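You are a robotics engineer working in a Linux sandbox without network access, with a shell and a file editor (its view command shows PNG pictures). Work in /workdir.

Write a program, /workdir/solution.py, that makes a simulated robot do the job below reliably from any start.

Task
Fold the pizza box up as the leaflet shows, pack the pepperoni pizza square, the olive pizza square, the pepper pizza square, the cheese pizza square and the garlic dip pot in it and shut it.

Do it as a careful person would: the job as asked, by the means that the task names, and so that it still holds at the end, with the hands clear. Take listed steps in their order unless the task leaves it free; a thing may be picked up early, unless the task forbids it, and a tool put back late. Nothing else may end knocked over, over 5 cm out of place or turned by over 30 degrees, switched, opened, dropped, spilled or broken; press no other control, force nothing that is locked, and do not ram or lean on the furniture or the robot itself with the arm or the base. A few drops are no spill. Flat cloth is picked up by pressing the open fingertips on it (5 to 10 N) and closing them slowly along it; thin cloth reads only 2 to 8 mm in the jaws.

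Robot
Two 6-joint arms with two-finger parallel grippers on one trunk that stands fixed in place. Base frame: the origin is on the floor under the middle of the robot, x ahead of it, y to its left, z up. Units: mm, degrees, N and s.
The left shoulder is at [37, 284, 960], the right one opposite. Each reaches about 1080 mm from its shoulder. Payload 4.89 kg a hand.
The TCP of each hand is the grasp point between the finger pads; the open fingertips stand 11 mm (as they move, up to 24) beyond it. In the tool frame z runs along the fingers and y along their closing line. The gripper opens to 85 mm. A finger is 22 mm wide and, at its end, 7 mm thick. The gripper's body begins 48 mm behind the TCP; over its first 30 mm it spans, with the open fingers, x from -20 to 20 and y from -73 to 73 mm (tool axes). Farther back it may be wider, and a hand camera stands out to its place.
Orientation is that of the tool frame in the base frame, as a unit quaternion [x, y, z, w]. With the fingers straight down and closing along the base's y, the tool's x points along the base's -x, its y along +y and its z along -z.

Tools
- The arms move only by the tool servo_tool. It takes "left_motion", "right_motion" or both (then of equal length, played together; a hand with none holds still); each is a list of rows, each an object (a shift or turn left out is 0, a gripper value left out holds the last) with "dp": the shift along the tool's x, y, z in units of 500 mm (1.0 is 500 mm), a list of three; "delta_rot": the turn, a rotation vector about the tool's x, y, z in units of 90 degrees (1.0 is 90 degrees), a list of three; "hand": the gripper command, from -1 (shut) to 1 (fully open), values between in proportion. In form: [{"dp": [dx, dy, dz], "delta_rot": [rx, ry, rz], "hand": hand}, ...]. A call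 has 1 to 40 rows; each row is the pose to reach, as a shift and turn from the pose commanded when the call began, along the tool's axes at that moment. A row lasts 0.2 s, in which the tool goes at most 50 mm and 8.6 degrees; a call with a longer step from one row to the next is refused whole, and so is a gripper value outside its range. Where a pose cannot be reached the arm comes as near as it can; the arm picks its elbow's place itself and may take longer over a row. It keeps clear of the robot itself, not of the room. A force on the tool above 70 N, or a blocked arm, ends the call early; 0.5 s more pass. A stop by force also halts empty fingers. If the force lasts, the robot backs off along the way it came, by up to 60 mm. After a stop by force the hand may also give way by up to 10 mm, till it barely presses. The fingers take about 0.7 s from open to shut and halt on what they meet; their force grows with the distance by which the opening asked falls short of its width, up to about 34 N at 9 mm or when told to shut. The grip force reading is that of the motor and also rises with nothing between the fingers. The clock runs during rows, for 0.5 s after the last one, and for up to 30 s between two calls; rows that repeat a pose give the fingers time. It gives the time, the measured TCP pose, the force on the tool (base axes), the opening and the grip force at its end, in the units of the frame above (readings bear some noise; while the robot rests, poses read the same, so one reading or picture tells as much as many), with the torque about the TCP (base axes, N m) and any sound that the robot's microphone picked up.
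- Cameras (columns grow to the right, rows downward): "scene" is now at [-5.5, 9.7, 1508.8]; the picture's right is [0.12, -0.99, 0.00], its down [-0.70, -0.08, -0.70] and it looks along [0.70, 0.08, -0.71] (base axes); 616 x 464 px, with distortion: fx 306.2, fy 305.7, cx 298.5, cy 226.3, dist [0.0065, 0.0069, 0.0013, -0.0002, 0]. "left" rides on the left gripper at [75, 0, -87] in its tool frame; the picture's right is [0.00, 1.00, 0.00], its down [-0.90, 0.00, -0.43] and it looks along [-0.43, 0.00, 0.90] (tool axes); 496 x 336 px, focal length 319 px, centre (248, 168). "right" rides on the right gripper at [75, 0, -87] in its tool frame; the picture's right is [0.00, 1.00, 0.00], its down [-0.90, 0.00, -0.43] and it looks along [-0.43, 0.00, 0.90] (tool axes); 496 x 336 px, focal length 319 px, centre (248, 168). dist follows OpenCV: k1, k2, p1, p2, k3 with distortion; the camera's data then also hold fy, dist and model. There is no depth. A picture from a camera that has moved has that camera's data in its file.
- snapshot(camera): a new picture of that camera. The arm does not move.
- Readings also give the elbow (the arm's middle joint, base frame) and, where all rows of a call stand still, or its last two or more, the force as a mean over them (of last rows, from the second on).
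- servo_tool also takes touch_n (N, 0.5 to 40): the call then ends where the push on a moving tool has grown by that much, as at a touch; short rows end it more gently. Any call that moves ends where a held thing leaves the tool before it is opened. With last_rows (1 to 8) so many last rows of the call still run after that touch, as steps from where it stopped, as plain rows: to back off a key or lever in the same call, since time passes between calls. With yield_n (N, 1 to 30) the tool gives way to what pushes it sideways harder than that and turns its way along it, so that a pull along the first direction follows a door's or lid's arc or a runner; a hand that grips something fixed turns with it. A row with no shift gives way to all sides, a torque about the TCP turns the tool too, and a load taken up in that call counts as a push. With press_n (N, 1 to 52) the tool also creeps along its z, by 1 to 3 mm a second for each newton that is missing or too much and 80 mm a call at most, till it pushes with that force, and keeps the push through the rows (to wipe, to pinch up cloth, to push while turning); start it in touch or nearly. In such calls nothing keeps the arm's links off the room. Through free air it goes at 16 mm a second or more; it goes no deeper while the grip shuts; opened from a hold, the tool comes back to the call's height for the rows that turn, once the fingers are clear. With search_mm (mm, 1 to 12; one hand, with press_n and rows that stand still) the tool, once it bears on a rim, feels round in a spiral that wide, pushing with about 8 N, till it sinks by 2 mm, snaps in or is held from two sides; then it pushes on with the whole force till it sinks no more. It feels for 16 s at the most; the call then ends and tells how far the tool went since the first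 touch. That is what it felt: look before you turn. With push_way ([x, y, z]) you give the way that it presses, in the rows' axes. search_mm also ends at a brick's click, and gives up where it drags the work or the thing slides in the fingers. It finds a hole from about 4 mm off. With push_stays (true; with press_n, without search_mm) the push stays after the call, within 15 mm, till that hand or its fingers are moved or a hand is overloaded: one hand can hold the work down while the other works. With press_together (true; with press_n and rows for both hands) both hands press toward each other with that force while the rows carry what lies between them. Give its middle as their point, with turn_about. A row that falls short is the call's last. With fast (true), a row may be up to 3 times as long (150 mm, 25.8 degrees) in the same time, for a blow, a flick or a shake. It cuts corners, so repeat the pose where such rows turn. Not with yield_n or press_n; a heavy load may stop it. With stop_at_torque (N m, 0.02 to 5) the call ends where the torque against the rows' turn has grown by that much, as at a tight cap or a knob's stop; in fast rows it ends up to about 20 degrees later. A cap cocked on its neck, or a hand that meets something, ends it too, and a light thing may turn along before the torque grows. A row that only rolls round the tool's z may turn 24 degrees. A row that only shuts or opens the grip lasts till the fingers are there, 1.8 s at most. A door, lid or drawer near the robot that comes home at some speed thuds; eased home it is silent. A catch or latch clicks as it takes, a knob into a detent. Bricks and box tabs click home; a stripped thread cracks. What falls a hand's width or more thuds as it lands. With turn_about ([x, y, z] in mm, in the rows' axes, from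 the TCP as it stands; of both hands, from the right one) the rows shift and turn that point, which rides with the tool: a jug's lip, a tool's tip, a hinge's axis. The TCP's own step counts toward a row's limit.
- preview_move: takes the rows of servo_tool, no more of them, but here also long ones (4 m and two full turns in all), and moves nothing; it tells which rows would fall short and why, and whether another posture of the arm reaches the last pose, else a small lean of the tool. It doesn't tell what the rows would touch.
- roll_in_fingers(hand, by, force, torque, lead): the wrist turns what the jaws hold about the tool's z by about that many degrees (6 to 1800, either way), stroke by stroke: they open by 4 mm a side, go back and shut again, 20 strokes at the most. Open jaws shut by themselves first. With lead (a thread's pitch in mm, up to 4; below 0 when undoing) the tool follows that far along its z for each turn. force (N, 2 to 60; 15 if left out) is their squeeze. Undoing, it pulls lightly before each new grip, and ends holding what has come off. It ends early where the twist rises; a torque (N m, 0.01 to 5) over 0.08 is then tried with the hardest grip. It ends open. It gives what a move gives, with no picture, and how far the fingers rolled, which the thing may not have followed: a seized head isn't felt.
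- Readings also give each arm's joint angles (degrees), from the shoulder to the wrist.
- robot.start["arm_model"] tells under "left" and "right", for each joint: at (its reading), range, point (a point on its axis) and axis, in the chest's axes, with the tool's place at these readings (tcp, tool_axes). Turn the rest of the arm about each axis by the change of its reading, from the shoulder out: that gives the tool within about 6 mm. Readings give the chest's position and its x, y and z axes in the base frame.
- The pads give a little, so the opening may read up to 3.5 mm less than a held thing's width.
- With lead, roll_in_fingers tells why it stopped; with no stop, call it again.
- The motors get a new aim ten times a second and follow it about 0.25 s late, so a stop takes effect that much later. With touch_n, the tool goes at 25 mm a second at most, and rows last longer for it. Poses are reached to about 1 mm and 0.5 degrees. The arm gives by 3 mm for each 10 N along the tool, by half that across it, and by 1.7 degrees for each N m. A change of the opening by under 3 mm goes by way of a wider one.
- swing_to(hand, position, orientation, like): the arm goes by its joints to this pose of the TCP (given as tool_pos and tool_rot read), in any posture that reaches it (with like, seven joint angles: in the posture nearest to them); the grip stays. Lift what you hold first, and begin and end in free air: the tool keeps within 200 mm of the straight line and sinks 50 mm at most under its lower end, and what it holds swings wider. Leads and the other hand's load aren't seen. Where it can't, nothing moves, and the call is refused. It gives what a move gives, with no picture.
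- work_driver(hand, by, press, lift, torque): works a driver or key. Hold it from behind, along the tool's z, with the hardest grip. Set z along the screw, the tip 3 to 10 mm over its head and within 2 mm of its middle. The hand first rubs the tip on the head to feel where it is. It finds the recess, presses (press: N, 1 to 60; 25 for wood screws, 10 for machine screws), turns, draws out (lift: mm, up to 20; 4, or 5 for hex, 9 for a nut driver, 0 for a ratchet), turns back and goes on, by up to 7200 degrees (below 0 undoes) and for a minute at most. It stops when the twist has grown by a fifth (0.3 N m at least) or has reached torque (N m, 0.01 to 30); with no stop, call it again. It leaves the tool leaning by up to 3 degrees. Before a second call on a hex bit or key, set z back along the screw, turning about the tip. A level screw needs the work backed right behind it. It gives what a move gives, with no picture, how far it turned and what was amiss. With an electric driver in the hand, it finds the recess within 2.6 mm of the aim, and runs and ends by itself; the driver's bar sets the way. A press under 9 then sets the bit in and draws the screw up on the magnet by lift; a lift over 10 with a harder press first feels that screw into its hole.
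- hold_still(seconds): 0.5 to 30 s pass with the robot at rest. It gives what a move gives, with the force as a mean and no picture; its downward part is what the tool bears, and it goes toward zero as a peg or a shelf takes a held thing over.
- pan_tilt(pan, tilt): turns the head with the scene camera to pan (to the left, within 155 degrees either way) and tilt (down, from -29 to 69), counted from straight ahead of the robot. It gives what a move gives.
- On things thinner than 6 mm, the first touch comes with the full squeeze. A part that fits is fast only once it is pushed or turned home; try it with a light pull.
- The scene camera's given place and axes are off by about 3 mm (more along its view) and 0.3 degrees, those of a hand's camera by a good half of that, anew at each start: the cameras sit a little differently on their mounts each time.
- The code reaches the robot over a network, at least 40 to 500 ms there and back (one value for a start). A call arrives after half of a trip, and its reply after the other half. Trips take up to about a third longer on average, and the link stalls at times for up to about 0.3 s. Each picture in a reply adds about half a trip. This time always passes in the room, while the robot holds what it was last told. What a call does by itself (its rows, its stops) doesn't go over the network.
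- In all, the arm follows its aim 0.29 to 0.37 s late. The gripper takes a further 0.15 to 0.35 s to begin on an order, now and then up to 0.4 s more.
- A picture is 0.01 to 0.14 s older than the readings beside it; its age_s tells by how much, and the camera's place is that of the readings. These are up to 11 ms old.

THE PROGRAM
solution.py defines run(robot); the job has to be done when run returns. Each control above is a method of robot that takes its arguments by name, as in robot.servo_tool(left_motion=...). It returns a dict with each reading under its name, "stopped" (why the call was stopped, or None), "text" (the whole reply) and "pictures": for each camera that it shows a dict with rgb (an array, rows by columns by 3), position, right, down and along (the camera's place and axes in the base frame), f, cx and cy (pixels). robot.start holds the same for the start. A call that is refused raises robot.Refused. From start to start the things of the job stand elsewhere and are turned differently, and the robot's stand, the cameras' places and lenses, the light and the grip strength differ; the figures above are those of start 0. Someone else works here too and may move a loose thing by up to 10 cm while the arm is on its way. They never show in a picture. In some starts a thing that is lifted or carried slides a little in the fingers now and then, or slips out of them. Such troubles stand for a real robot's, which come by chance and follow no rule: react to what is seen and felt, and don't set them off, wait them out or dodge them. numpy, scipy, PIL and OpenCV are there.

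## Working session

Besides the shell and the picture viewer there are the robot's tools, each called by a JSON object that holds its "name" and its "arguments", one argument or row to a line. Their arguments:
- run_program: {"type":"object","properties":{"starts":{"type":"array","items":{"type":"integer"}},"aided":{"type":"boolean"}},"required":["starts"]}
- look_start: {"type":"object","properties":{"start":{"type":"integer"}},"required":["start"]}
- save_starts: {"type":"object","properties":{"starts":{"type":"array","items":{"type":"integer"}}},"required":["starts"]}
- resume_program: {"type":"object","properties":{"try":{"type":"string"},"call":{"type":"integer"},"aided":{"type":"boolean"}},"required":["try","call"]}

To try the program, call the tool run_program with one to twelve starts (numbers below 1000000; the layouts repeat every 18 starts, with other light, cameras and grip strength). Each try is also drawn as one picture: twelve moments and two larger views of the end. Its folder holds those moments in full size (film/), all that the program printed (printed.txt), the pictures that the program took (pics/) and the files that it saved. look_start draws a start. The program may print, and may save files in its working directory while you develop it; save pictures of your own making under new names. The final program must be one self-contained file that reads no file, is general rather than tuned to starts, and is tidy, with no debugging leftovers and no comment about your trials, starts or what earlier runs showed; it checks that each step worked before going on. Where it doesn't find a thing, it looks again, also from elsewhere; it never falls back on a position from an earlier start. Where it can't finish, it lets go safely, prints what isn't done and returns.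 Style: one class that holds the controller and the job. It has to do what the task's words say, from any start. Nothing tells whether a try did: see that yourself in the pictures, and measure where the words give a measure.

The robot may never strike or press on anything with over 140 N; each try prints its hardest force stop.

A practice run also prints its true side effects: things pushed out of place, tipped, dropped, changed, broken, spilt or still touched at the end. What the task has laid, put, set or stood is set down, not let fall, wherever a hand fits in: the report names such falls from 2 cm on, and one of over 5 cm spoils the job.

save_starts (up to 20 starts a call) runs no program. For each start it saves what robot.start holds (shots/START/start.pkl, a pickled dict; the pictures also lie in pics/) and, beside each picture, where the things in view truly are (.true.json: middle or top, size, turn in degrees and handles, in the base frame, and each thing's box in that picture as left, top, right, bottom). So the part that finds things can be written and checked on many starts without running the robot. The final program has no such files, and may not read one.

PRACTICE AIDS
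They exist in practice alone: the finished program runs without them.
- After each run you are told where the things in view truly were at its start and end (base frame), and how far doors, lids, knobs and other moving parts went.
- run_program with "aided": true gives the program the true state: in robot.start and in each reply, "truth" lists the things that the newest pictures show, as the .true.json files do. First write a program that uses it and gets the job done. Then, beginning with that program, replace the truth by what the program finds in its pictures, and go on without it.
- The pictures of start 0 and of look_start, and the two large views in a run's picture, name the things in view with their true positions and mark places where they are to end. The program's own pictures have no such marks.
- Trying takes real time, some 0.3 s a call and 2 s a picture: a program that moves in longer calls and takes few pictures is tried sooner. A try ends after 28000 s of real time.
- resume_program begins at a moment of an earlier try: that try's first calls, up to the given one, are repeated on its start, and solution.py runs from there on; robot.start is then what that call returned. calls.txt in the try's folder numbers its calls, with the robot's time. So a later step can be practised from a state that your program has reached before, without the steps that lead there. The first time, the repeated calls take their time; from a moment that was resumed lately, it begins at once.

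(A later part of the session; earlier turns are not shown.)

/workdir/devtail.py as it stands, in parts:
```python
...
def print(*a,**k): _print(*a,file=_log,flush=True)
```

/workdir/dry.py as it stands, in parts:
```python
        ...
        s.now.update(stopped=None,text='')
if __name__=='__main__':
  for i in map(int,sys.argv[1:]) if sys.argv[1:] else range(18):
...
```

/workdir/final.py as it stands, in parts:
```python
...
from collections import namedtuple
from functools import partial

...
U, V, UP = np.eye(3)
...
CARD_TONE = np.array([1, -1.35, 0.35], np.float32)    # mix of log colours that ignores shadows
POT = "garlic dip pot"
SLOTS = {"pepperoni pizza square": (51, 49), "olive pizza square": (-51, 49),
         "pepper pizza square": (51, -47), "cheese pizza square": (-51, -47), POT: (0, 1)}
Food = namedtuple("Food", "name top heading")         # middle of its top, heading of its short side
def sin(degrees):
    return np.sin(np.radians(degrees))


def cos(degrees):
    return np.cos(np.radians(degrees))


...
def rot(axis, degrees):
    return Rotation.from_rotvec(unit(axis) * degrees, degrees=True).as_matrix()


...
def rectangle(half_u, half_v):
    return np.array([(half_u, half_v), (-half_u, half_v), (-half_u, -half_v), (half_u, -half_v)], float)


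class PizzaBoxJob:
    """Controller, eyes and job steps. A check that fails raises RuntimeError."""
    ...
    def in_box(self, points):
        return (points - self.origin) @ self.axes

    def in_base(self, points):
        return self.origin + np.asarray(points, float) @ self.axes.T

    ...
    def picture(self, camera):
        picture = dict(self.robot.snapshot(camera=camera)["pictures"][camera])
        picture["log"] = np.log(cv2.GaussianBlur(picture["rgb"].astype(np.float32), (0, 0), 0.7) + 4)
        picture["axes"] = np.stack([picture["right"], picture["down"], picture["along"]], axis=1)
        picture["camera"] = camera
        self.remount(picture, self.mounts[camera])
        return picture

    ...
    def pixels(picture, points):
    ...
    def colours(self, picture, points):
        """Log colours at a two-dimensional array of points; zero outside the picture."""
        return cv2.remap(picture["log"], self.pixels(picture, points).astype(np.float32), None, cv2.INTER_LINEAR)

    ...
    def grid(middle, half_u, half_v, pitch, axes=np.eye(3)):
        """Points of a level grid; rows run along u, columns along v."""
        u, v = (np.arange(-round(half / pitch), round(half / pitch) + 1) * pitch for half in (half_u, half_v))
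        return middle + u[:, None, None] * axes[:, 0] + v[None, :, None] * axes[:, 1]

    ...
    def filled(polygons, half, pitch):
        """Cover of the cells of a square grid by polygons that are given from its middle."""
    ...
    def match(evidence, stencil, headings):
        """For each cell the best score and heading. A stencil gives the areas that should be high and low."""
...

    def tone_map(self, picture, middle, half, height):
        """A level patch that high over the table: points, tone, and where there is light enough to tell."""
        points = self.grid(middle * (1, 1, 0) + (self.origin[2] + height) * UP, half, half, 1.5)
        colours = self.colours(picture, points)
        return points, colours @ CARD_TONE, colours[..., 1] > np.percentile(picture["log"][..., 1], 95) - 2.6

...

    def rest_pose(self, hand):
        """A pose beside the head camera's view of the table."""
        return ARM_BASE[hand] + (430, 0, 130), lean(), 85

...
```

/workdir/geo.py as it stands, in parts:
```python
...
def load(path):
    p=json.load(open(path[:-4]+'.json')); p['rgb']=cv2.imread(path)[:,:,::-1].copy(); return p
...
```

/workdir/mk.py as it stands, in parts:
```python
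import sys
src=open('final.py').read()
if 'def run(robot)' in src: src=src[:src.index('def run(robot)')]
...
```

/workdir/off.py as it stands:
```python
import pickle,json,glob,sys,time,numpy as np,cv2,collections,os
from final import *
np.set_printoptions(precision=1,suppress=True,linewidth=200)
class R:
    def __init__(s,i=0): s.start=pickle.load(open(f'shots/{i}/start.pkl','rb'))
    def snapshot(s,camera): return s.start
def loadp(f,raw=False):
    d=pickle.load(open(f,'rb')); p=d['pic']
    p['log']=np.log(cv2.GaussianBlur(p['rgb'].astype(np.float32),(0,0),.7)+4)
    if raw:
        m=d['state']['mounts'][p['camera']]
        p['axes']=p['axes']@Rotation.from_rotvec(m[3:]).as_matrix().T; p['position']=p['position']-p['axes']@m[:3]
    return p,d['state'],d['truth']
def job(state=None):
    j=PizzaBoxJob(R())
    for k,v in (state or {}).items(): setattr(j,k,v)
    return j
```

View /workdir/v/a.png

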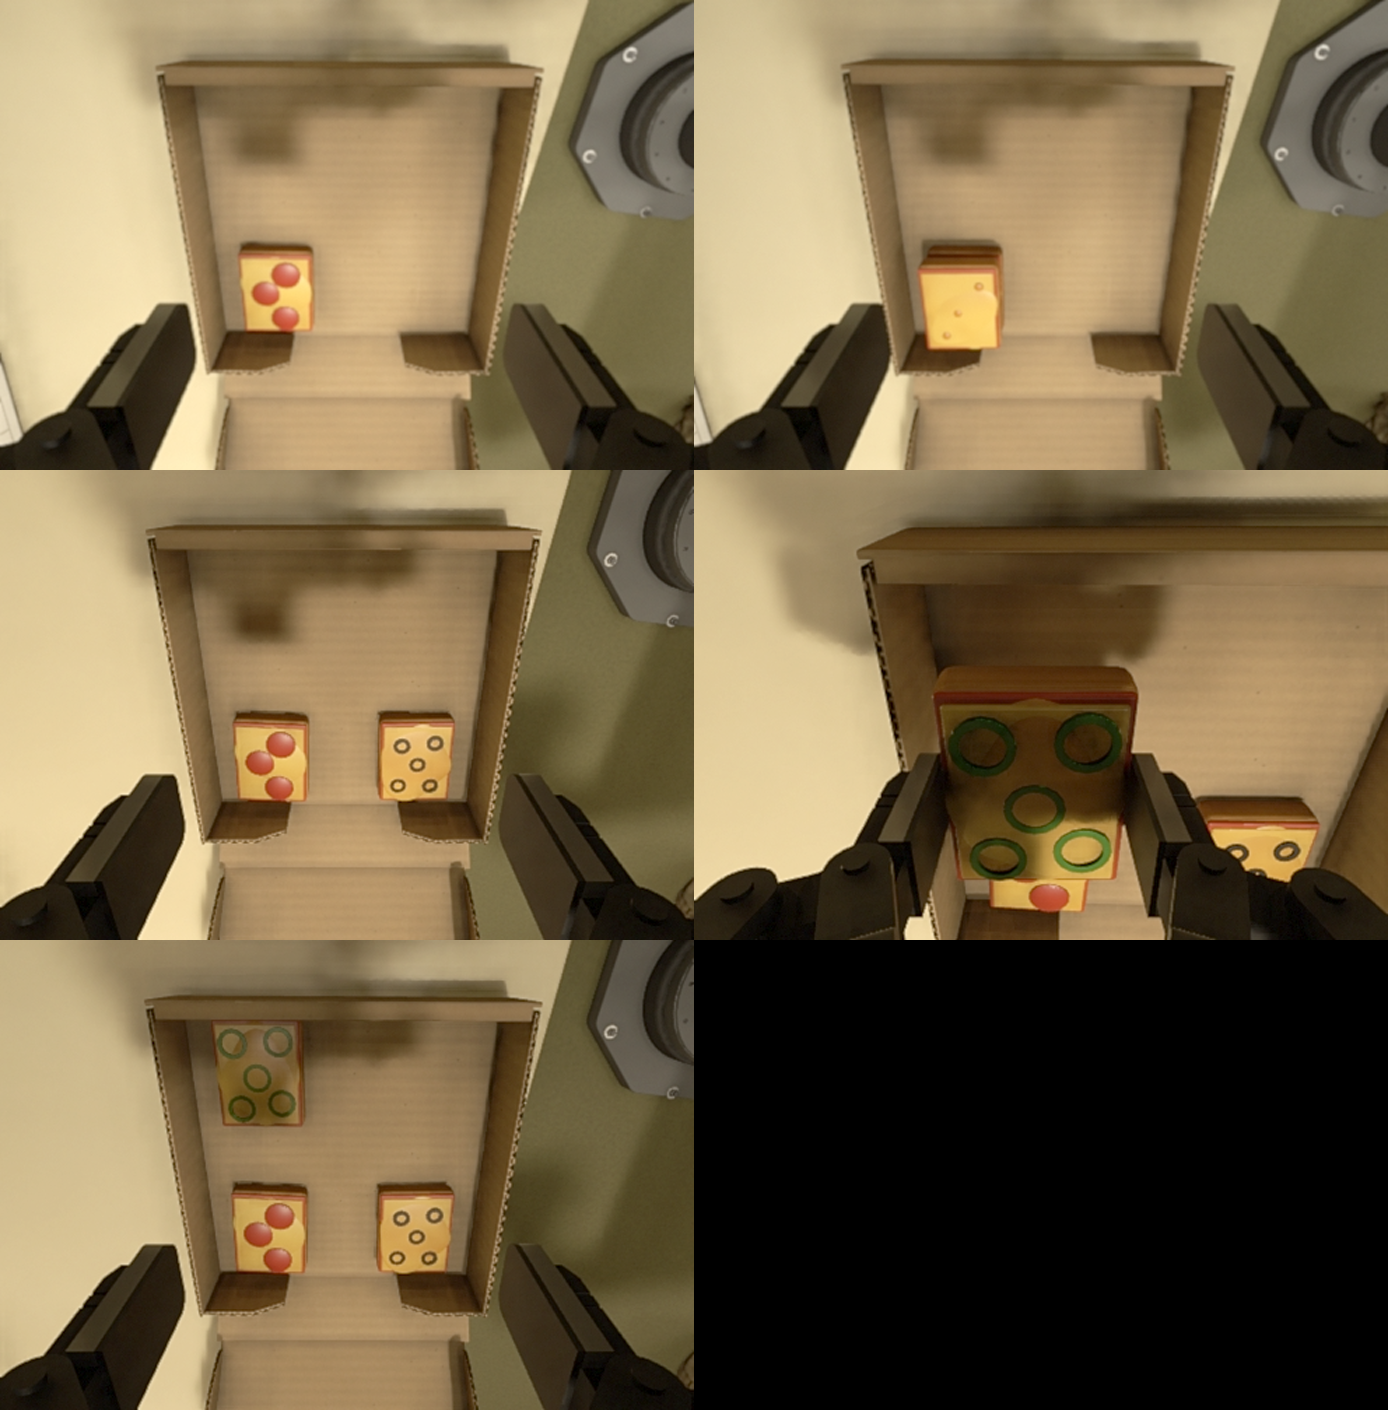

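```bash
cd /workdir && cat > fd.py <<'E'
from off import *
def dataset(runs=('038','039','040','041','042','043','044','045')):
    out=[]
    for r in runs:
      for f in sorted(glob.glob(f'runs/{r}_*/p*_right.pkl')):
        d=pickle.load(open(f,'rb'))
        if not d['state']['bent']['flap']>50: continue
        if not d['truth']: continue
        out.append(f)
    return out
if __name__=='__main__':
    F=dataset(); print(len(F))
    from PIL import Image
    tiles=collections.defaultdict(list)
    rng=np.random.default_rng(0)
    for f in F:
        p,st,T=loadp(f); j=job(st)
        for n in SLOTS:
            if n in T:
                c=np.array(T[n]['centre'],float)+(0,0,10.5)
                px=j.pixels(p,c)
                if not(20<px[0]<476 and 20<px[1]<316): continue
                g=j.grid(c,45,45,1,rot(UP,T[n]['yaw'])); L=j.colours(p,g)
                tiles[n].append((f,L,c[2]))
    rows=[]
    for n in SLOTS:
        print(n,len(tiles[n]))
        sel=[tiles[n][i][1] for i in rng.choice(len(tiles[n]),14,replace=False)]
        rows.append(np.hstack([255*(np.clip(np.exp(L)-4,0,255)/255)**.7 for L in sel]))
        rows.append(np.hstack([np.repeat(np.clip((L@CARD_TONE+.3)*200,0,255)[...,None],3,2) for L in sel]))
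        rows.append(np.hstack([np.repeat(np.clip((L@np.array([0,1,-1.])+.0)*200,0,255)[...,None],3,2) for L in sel]))
    Image.fromarray(np.vstack(rows).astype(np.uint8)).save('v/a.png')
E
python3 fd.py
```

```text
254
pepperoni pizza square 185
olive pizza square 170
pepper pizza square 168
cheese pizza square 143
garlic dip pot 62
```

View /workdir/v/a.png

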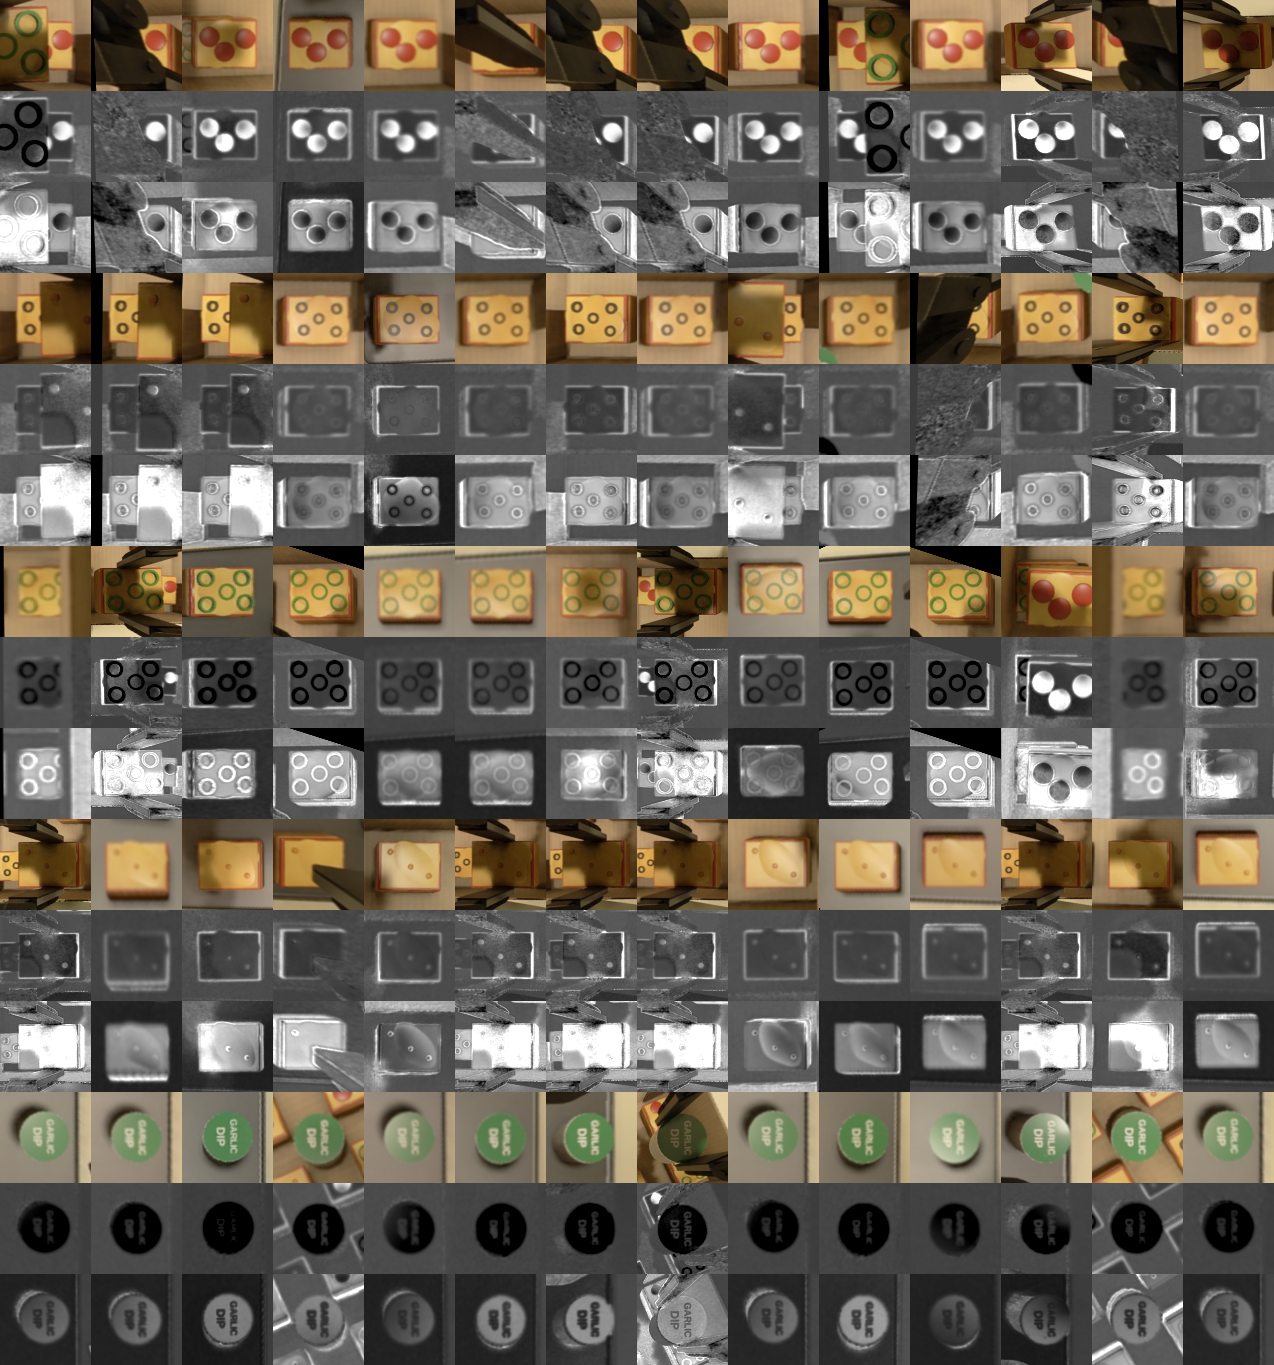

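```bash
cd /workdir && cat > fe.py <<'E'
from fd import *
from multiprocessing import Pool
def ridge(tone,lit,eps,sig):
    t=cv2.GaussianBlur(tone,(0,0),sig) if sig else tone
    g=np.array(np.gradient(t))/1.5
    n=g/np.sqrt((g**2).sum(0)+eps**2)*cv2.erode(lit.astype(np.uint8),np.ones((3,3)))
    return -(np.gradient(n[0],axis=0)+np.gradient(n[1],axis=1))
def flux(ev,mask,length): return cv2.filter2D(ev.astype(np.float32),-1,mask*1.5/length,borderType=cv2.BORDER_CONSTANT)
ANG=np.arange(-90,90,3)
RECT={}
def rect(i,a):
    if (i,a) not in RECT: RECT[i,a]=PizzaBoxJob.filled([rectangle(26-i,33-i)@rot(UP,a)[:2,:2].T],48,1.5)
    return RECT[i,a]
VAR={'e.01':(.01,.7,4.5,0,1),'e.02':(.02,.7,4.5,0,1),'e.02s0':(.02,0,4.5,0,1),'e.01i4':(.01,.7,4,.5,1),'e.01w.5':(.01,.7,4.5,0,.5),'e.005':(.005,1,4.5,0,1)}
def one(f):
    p,st,T=loadp(f); j=job(st)
    items={n:np.array(T[n]['centre'],float) for n in SLOTS if n in T}
    if not items or st['carrying']: return []
    c=p['position']+p['along']*(760-p['position'][2])/p['along'][2]
    pts,tone,lit=j.tone_map(p,c,230,20.5)
    far=p['position'][2]-740>260
    out=[]
    for name,(eps,sig,i0,i1,w) in VAR.items():
        ev=ridge(tone,lit,eps,sig)
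        S=np.array([flux(ev,w*rect(i1,a)-(1+w)*0*rect(i0,a)-rect(i0,a),220*(1+w)) for a in ANG]); s=S.max(0); an=ANG[S.argmax(0)]
        fp=s.copy()
        for n,x in items.items():
            if n==POT: continue
            d=np.linalg.norm(pts[...,:2]-x[:2],axis=-1); fp[d<42]=0
            cor=j.pixels(p,x+(0,0,10)+np.c_[rectangle(26,33),np.zeros(4)]@rot(UP,T[n]['yaw']).T)
            if (cor<3).any() or (cor>(493,333)).any() or x[2]>760 or d.min()>2: continue
            g=j.colours(p,j.grid(x+(0,0,10),26,33,2,rot(UP,T[n]['yaw'])))
            if np.mean(g[...,0]<np.log(45))>.04: continue
            b=np.unravel_index(np.where(d<42,s,0).argmax(),s.shape)
            out.append((name,'tp',far,s[b],d[b],(an[b]-T[n]['yaw']+90)%180-90,f,n))
        out.append((name,'fp',far,fp.max(),0,0,f,j.in_box(pts.reshape(-1,3)[fp.argmax()])[:2]))
    return out
if __name__=='__main__':
    cv2.setNumThreads(1)
    with Pool(os.cpu_count()) as P: R=sum(P.map(one,dataset()),[])
    pickle.dump(R,open('fe.pkl','wb'))
    for v in VAR:
        for far in(True,False):
            tp=np.array([r[3:6] for r in R if r[:3]==(v,'tp',far)]); fp=np.array([r[3] for r in R if r[:3]==(v,'fp',far)])
            print(v,far,len(tp),'tp',np.round(np.percentile(tp[:,0],[0,1,5,50])*100),'fp',np.round(np.percentile(fp,[50,95,100])*100),'d',np.percentile(tp[:,1],[50,95,99,100]),'a',np.percentile(abs(tp[:,2]),[50,95,100]))
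E
nproc; time python3 fe.py
```

```text
2
e.01 True 307 tp [22. 26. 42. 70.] fp [33. 45. 49.] d [ 0.9  2.6 38.8 42. ] a [ 1.  2. 90.]
e.01 False 70 tp [40. 53. 63. 74.] fp [33. 42. 46.] d [ 0.9  1.9  7.  17.5] a [ 1.  2. 88.]
e.02 True 307 tp [17. 19. 38. 64.] fp [28. 39. 45.] d [ 0.9  2.6 14.4 42. ] a [ 1.  2. 90.]
e.02 False 70 tp [36. 50. 58. 69.] fp [29. 37. 40.] d [ 1.   2.   7.  17.5] a [ 1.  2. 88.]
e.02s0 True 307 tp [18. 21. 41. 67.] fp [29. 39. 45.] d [ 0.9  2.6 13.9 42. ] a [ 1.  2. 90.]
e.02s0 False 70 tp [37. 48. 58. 67.] fp [27. 33. 40.] d [ 1.   2.   7.  17.5] a [ 1.  2. 88.]
e.01i4 True 307 tp [19. 22. 36. 62.] fp [30. 40. 43.] d [ 1.   2.9 38.8 41.6] a [ 1.  2. 90.]
e.01i4 False 70 tp [36. 47. 56. 67.] fp [30. 38. 41.] d [ 0.9  2.   7.  17.5] a [ 1.   1.5 88. ]
e.01w.5 True 307 tp [26. 30. 50. 72.] fp [33. 46. 50.] d [ 0.9  2.6 13.9 41.3] a [ 1.  2. 90.]
e.01w.5 False 70 tp [43. 57. 66. 76.] fp [33. 41. 45.] d [ 1.   1.9  6.9 17.5] a [ 1.  2. 88.]
e.005 True 307 tp [26. 32. 44. 70.] fp [39. 49. 53.] d [ 1.   3.4 38.8 42. ] a [ 1.  2. 90.]
e.005 False 70 tp [40. 53. 62. 74.] fp [38. 49. 50.] d [ 1.   1.9  6.9 17.5] a [ 1.  2. 88.]
real	3m44.755s
user	7m20.242s
sys	0m2.488s
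```

```bash
cd /workdir
cat > fs.py <<'E'
from fd import *
from PIL import Image
R=pickle.load(open('fe.pkl','rb')); v='e.01w.5'
tp=sorted([r for r in R if r[:2]==(v,'tp')],key=lambda r:r[3]-.3*(r[4]>5))[:24]
fp=sorted([r for r in R if r[:2]==(v,'fp')],key=lambda r:-r[3])[:16]
tiles=[]
for r in tp+fp:
    p,st,T=loadp(r[6]); j=job(st)
    c=np.array(T[r[7]]['centre'],float)+(0,0,10.5) if r[1]=='tp' else j.in_base((*r[7],20.5))
    L=j.colours(p,j.grid(c,60,60,.8)); im=(255*(np.clip(np.exp(L)-4,0,255)/255)**.7).astype(np.uint8).copy()
    cv2.putText(im,f"{r[1]} {r[3]:.2f} {r[4]:.0f} {r[6][5:8]}_{r[6][14:16]}",(2,12),0,.42,(255,255,255)); tiles.append(im)
Image.fromarray(np.vstack([np.hstack(tiles[i:i+8]) for i in range(0,40,8)])).save('v/a.png')
E
python3 fs.py
```

```text
(no output)
```

View /workdir/v/a.png

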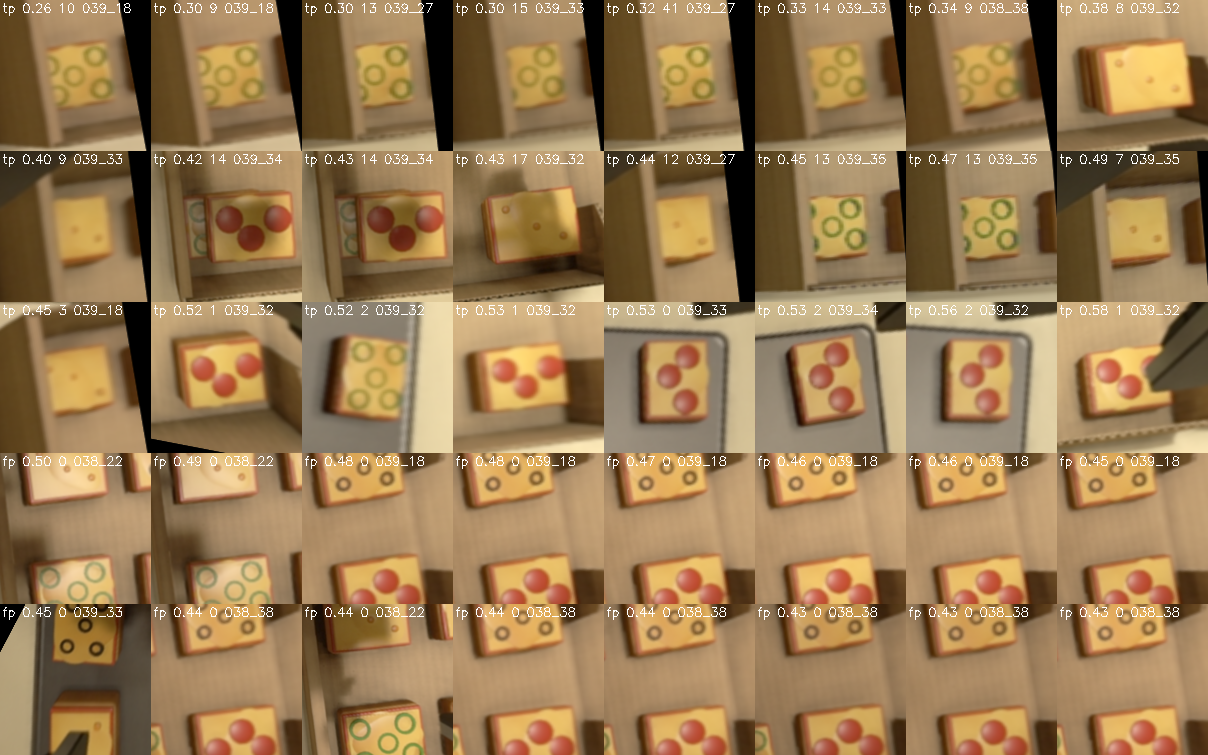

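```bash
cd /workdir && cp final.py final_v2.py && python3 - <<'E'
s=open('final.py').read()
a=s.index('    def tone_map('); b=s.index('    def rest_pose(')
s=s[:a]+'''    def ridge_map(self, picture, middle, half, height):
        """A level patch that high over the table: points, tone, and the tone's ridges whatever their contrast."""
        points = self.grid(middle * (1, 1, 0) + (self.origin[2] + height) * UP, half, half, 1.5)
        colours = self.colours(picture, points)
        tone = colours @ CARD_TONE
        lit = colours[..., 1] > np.percentile(picture["log"][..., 1], 95) - 2.6
        slope = np.array(np.gradient(cv2.GaussianBlur(tone, (0, 0), 0.7)))
        way = slope / np.sqrt((slope ** 2).sum(axis=0) + 0.015 ** 2) * cv2.erode(lit.astype(np.uint8), np.ones((3, 3)))
        return points, tone, -np.gradient(way[0], axis=0) - np.gradient(way[1], axis=1)

    def find_squares(self, picture, middle, half):
        """Pizza squares by their rim of sauce."""
        @cache
        def rim(angle):
            cheese, whole = (self.filled([rectangle(26 - inset, 33 - inset) @ rot(UP, angle)[:2, :2].T], 45, 1.5)
                             for inset in (4.5, 0))
            return whole - cheese, cheese

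        points, _, ridges = self.ridge_map(picture, middle, half, 20.5)
        squares = []
        while True:
            score, angle = self.match(ridges, rim, np.arange(-90, 90, 3))
            best = np.unravel_index(score.argmax(), score.shape)
            if score[best] < self.THR:
                return squares
            self.scores.append(score[best])
            squares.append(Food(self.topping(picture, points[best], angle[best]) + " pizza square", points[best], angle[best]))
            ridges[np.all(abs((points - points[best]) @ rot(UP, angle[best])) < (33, 40, 1), axis=-1)] = 0

    def topping(self, picture, middle, angle):
        """What lies on a square's cheese: red discs, green rings, dark rings or nothing."""
        colours = self.colours(picture, self.grid(middle, 19, 26, 1, rot(UP, angle)))
        tone = colours @ CARD_TONE
        dark, green = (cv2.morphologyEx(layer, cv2.MORPH_BLACKHAT, np.ones((7, 7))).mean() for layer in (colours[..., 0], tone))
        if np.mean(tone - np.percentile(tone, 25) > 0.3) > 0.15:
            return "pepperoni"
        return "cheese" if dark < 0.075 else "pepper" if green > 0.26 * dark else "olive"

    def find_pot(self, picture, middle, half):
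        """The dip pot by its round, green lid."""
        circle = np.stack([cos(np.arange(360)), sin(np.arange(360))], axis=1)
        lid, outer = (self.filled([radius * circle], 36, 1.5) for radius in (24.5, 31))
        points, tone, ridges = self.ridge_map(picture, middle, half, 23.5)
        green = np.clip((np.median(picture["log"] @ CARD_TONE) - tone) / 0.25, 0, 1)
        roundness, greenness = (self.match(evidence, lambda _: (lid, outer - lid), [0])[0] for evidence in (-ridges, green))
        return points, roundness, greenness

    def find_food(self, picture, middle, half):
        """The food that is seen within that distance of a point."""
        return self.find_squares(picture, middle, half) + self.find_pot(picture, middle, half)

'''+s[b:]
s=s.replace('from functools import partial','from functools import cache, partial')
open('final.py','w').write(s)
E
cat > fe2.py <<'E'
from fd import *
from multiprocessing import Pool
def one(f):
    p,st,T=loadp(f); j=job(st); j.THR=.2; j.scores=[]
    items={n:np.array(T[n]['centre'],float) for n in SLOTS if n in T}
    if not items or st['carrying']: return []
    c=p['position']+p['along']*(760-p['position'][2])/p['along'][2]
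    far=p['position'][2]-740>260; out=[]
    F=j.find_squares(p,c,200 if far else 130)
    for x,s in zip(F,j.scores):
        d={n:np.linalg.norm(x.top[:2]-y[:2]) for n,y in items.items() if n!=POT}; n=min(d,key=d.get) if d else None
        if n and d[n]<25: out.append(('tp',far,s,d[n],(x.heading-T[n]['yaw']+90)%180-90,f,n,x.name,x.top,x.heading))
        else: out.append(('fp',far,s,0,0,f,None,x.name,x.top,x.heading))
    pts,r,g=j.find_pot(p,c,200 if far else 130)
    sc=r*np.clip(g,0,1); d=np.linalg.norm(pts[...,:2]-items.get(POT,np.zeros(3))[:2],axis=-1)
    if d.min()<2:
        b=np.unravel_index(np.where(d<35,sc,-1).argmax(),sc.shape); out.append(('pot',far,sc[b],d[b],(r[b],g[b]),f,POT,POT,pts[b],0))
    b=np.unravel_index(np.where(d>35,sc,-1).argmax(),sc.shape); out.append(('nopot',far,sc[b],0,(r[b],g[b]),f,POT,POT,pts[b],0))
    return out
if __name__=='__main__':
    cv2.setNumThreads(1)
    with Pool(2) as P: R=sum(P.map(one,dataset()),[])
    pickle.dump(R,open('fe2.pkl','wb'))
    for k in('tp','fp','pot','nopot'):
        for far in(True,False):
            x=[r for r in R if r[:2]==(k,far)]
            if x: print(k,far,len(x),np.round(100*np.percentile([r[2] for r in x],[0,2,5,10,50,90,98,100])),'d',np.percentile([r[3] for r in x],[50,90,98]))
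    print(collections.Counter((r[1],r[6][:7],r[7][:7]) for r in R if r[0]=='tp' and r[6]!=r[7] and r[2]>.3))
E
time python3 fe2.py
```

```text
tp True 315 [20. 21. 22. 46. 56. 66. 68. 69.] d [ 0.9  1.9 21.7]
tp False 144 [21. 22. 24. 28. 57. 67. 69. 70.] d [ 1.1  2.2 22.8]
fp True 166 [20. 20. 20. 20. 22. 26. 31. 32.] d [0. 0. 0.]
fp False 38 [20. 20. 20. 21. 22. 25. 26. 27.] d [0. 0. 0.]
pot True 44 [ 0. 12. 18. 19. 22. 25. 26. 26.] d [0.9 1.8 5.6]
pot False 20 [ 0.  0.  1.  1. 22. 25. 26. 26.] d [1.5 4.2 4.7]
nopot True 129 [0. 1. 1. 1. 3. 6. 6. 7.] d [0. 0. 0.]
nopot False 58 [0. 0. 0. 1. 4. 7. 8. 8.] d [0. 0. 0.]
Counter({(np.False_, 'peppero', 'cheese '): 9, (np.False_, 'pepper ', 'peppero'): 2, (np.False_, 'peppero', 'olive p'): 1, (np.False_, 'peppero', 'pepper '): 1, (np.True_, 'peppero', 'cheese '): 1})
real	1m12.646s
user	2m14.714s
sys	0m2.409s
```

```bash
cd /workdir && cat > fs.py <<'E'
from fd import *
from PIL import Image
R=pickle.load(open('fe2.pkl','rb'))
tp=sorted([r for r in R if r[0]=='tp' and .27<r[2]],key=lambda r:r[2])[:24]
mis=[r for r in R if r[0]=='tp' and r[6]!=r[7] and r[2]>.3][:8]
fp=sorted([r for r in R if r[0]=='fp'],key=lambda r:-r[2])[:8]
pot=sorted([r for r in R if r[0]=='pot'],key=lambda r:r[2])[:16]
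no=sorted([r for r in R if r[0]=='nopot'],key=lambda r:-r[2])[:8]
tiles=[]
for r in tp+mis+fp+pot+no:
    p,st,T=loadp(r[5]); j=job(st)
    L=j.colours(p,j.grid(r[8],60,60,.8)); im=(255*(np.clip(np.exp(L)-4,0,255)/255)**.7).astype(np.uint8).copy()
    cv2.putText(im,f"{r[0]} {r[2]:.2f} {r[3]:.0f} {r[7][:7]}",(2,12),0,.42,(255,255,255)); tiles.append(im)
Image.fromarray(np.vstack([np.hstack(tiles[i:i+8]) for i in range(0,64,8)])).save('v/a.png')
E
python3 fs.py
```

```text
(no output)
```

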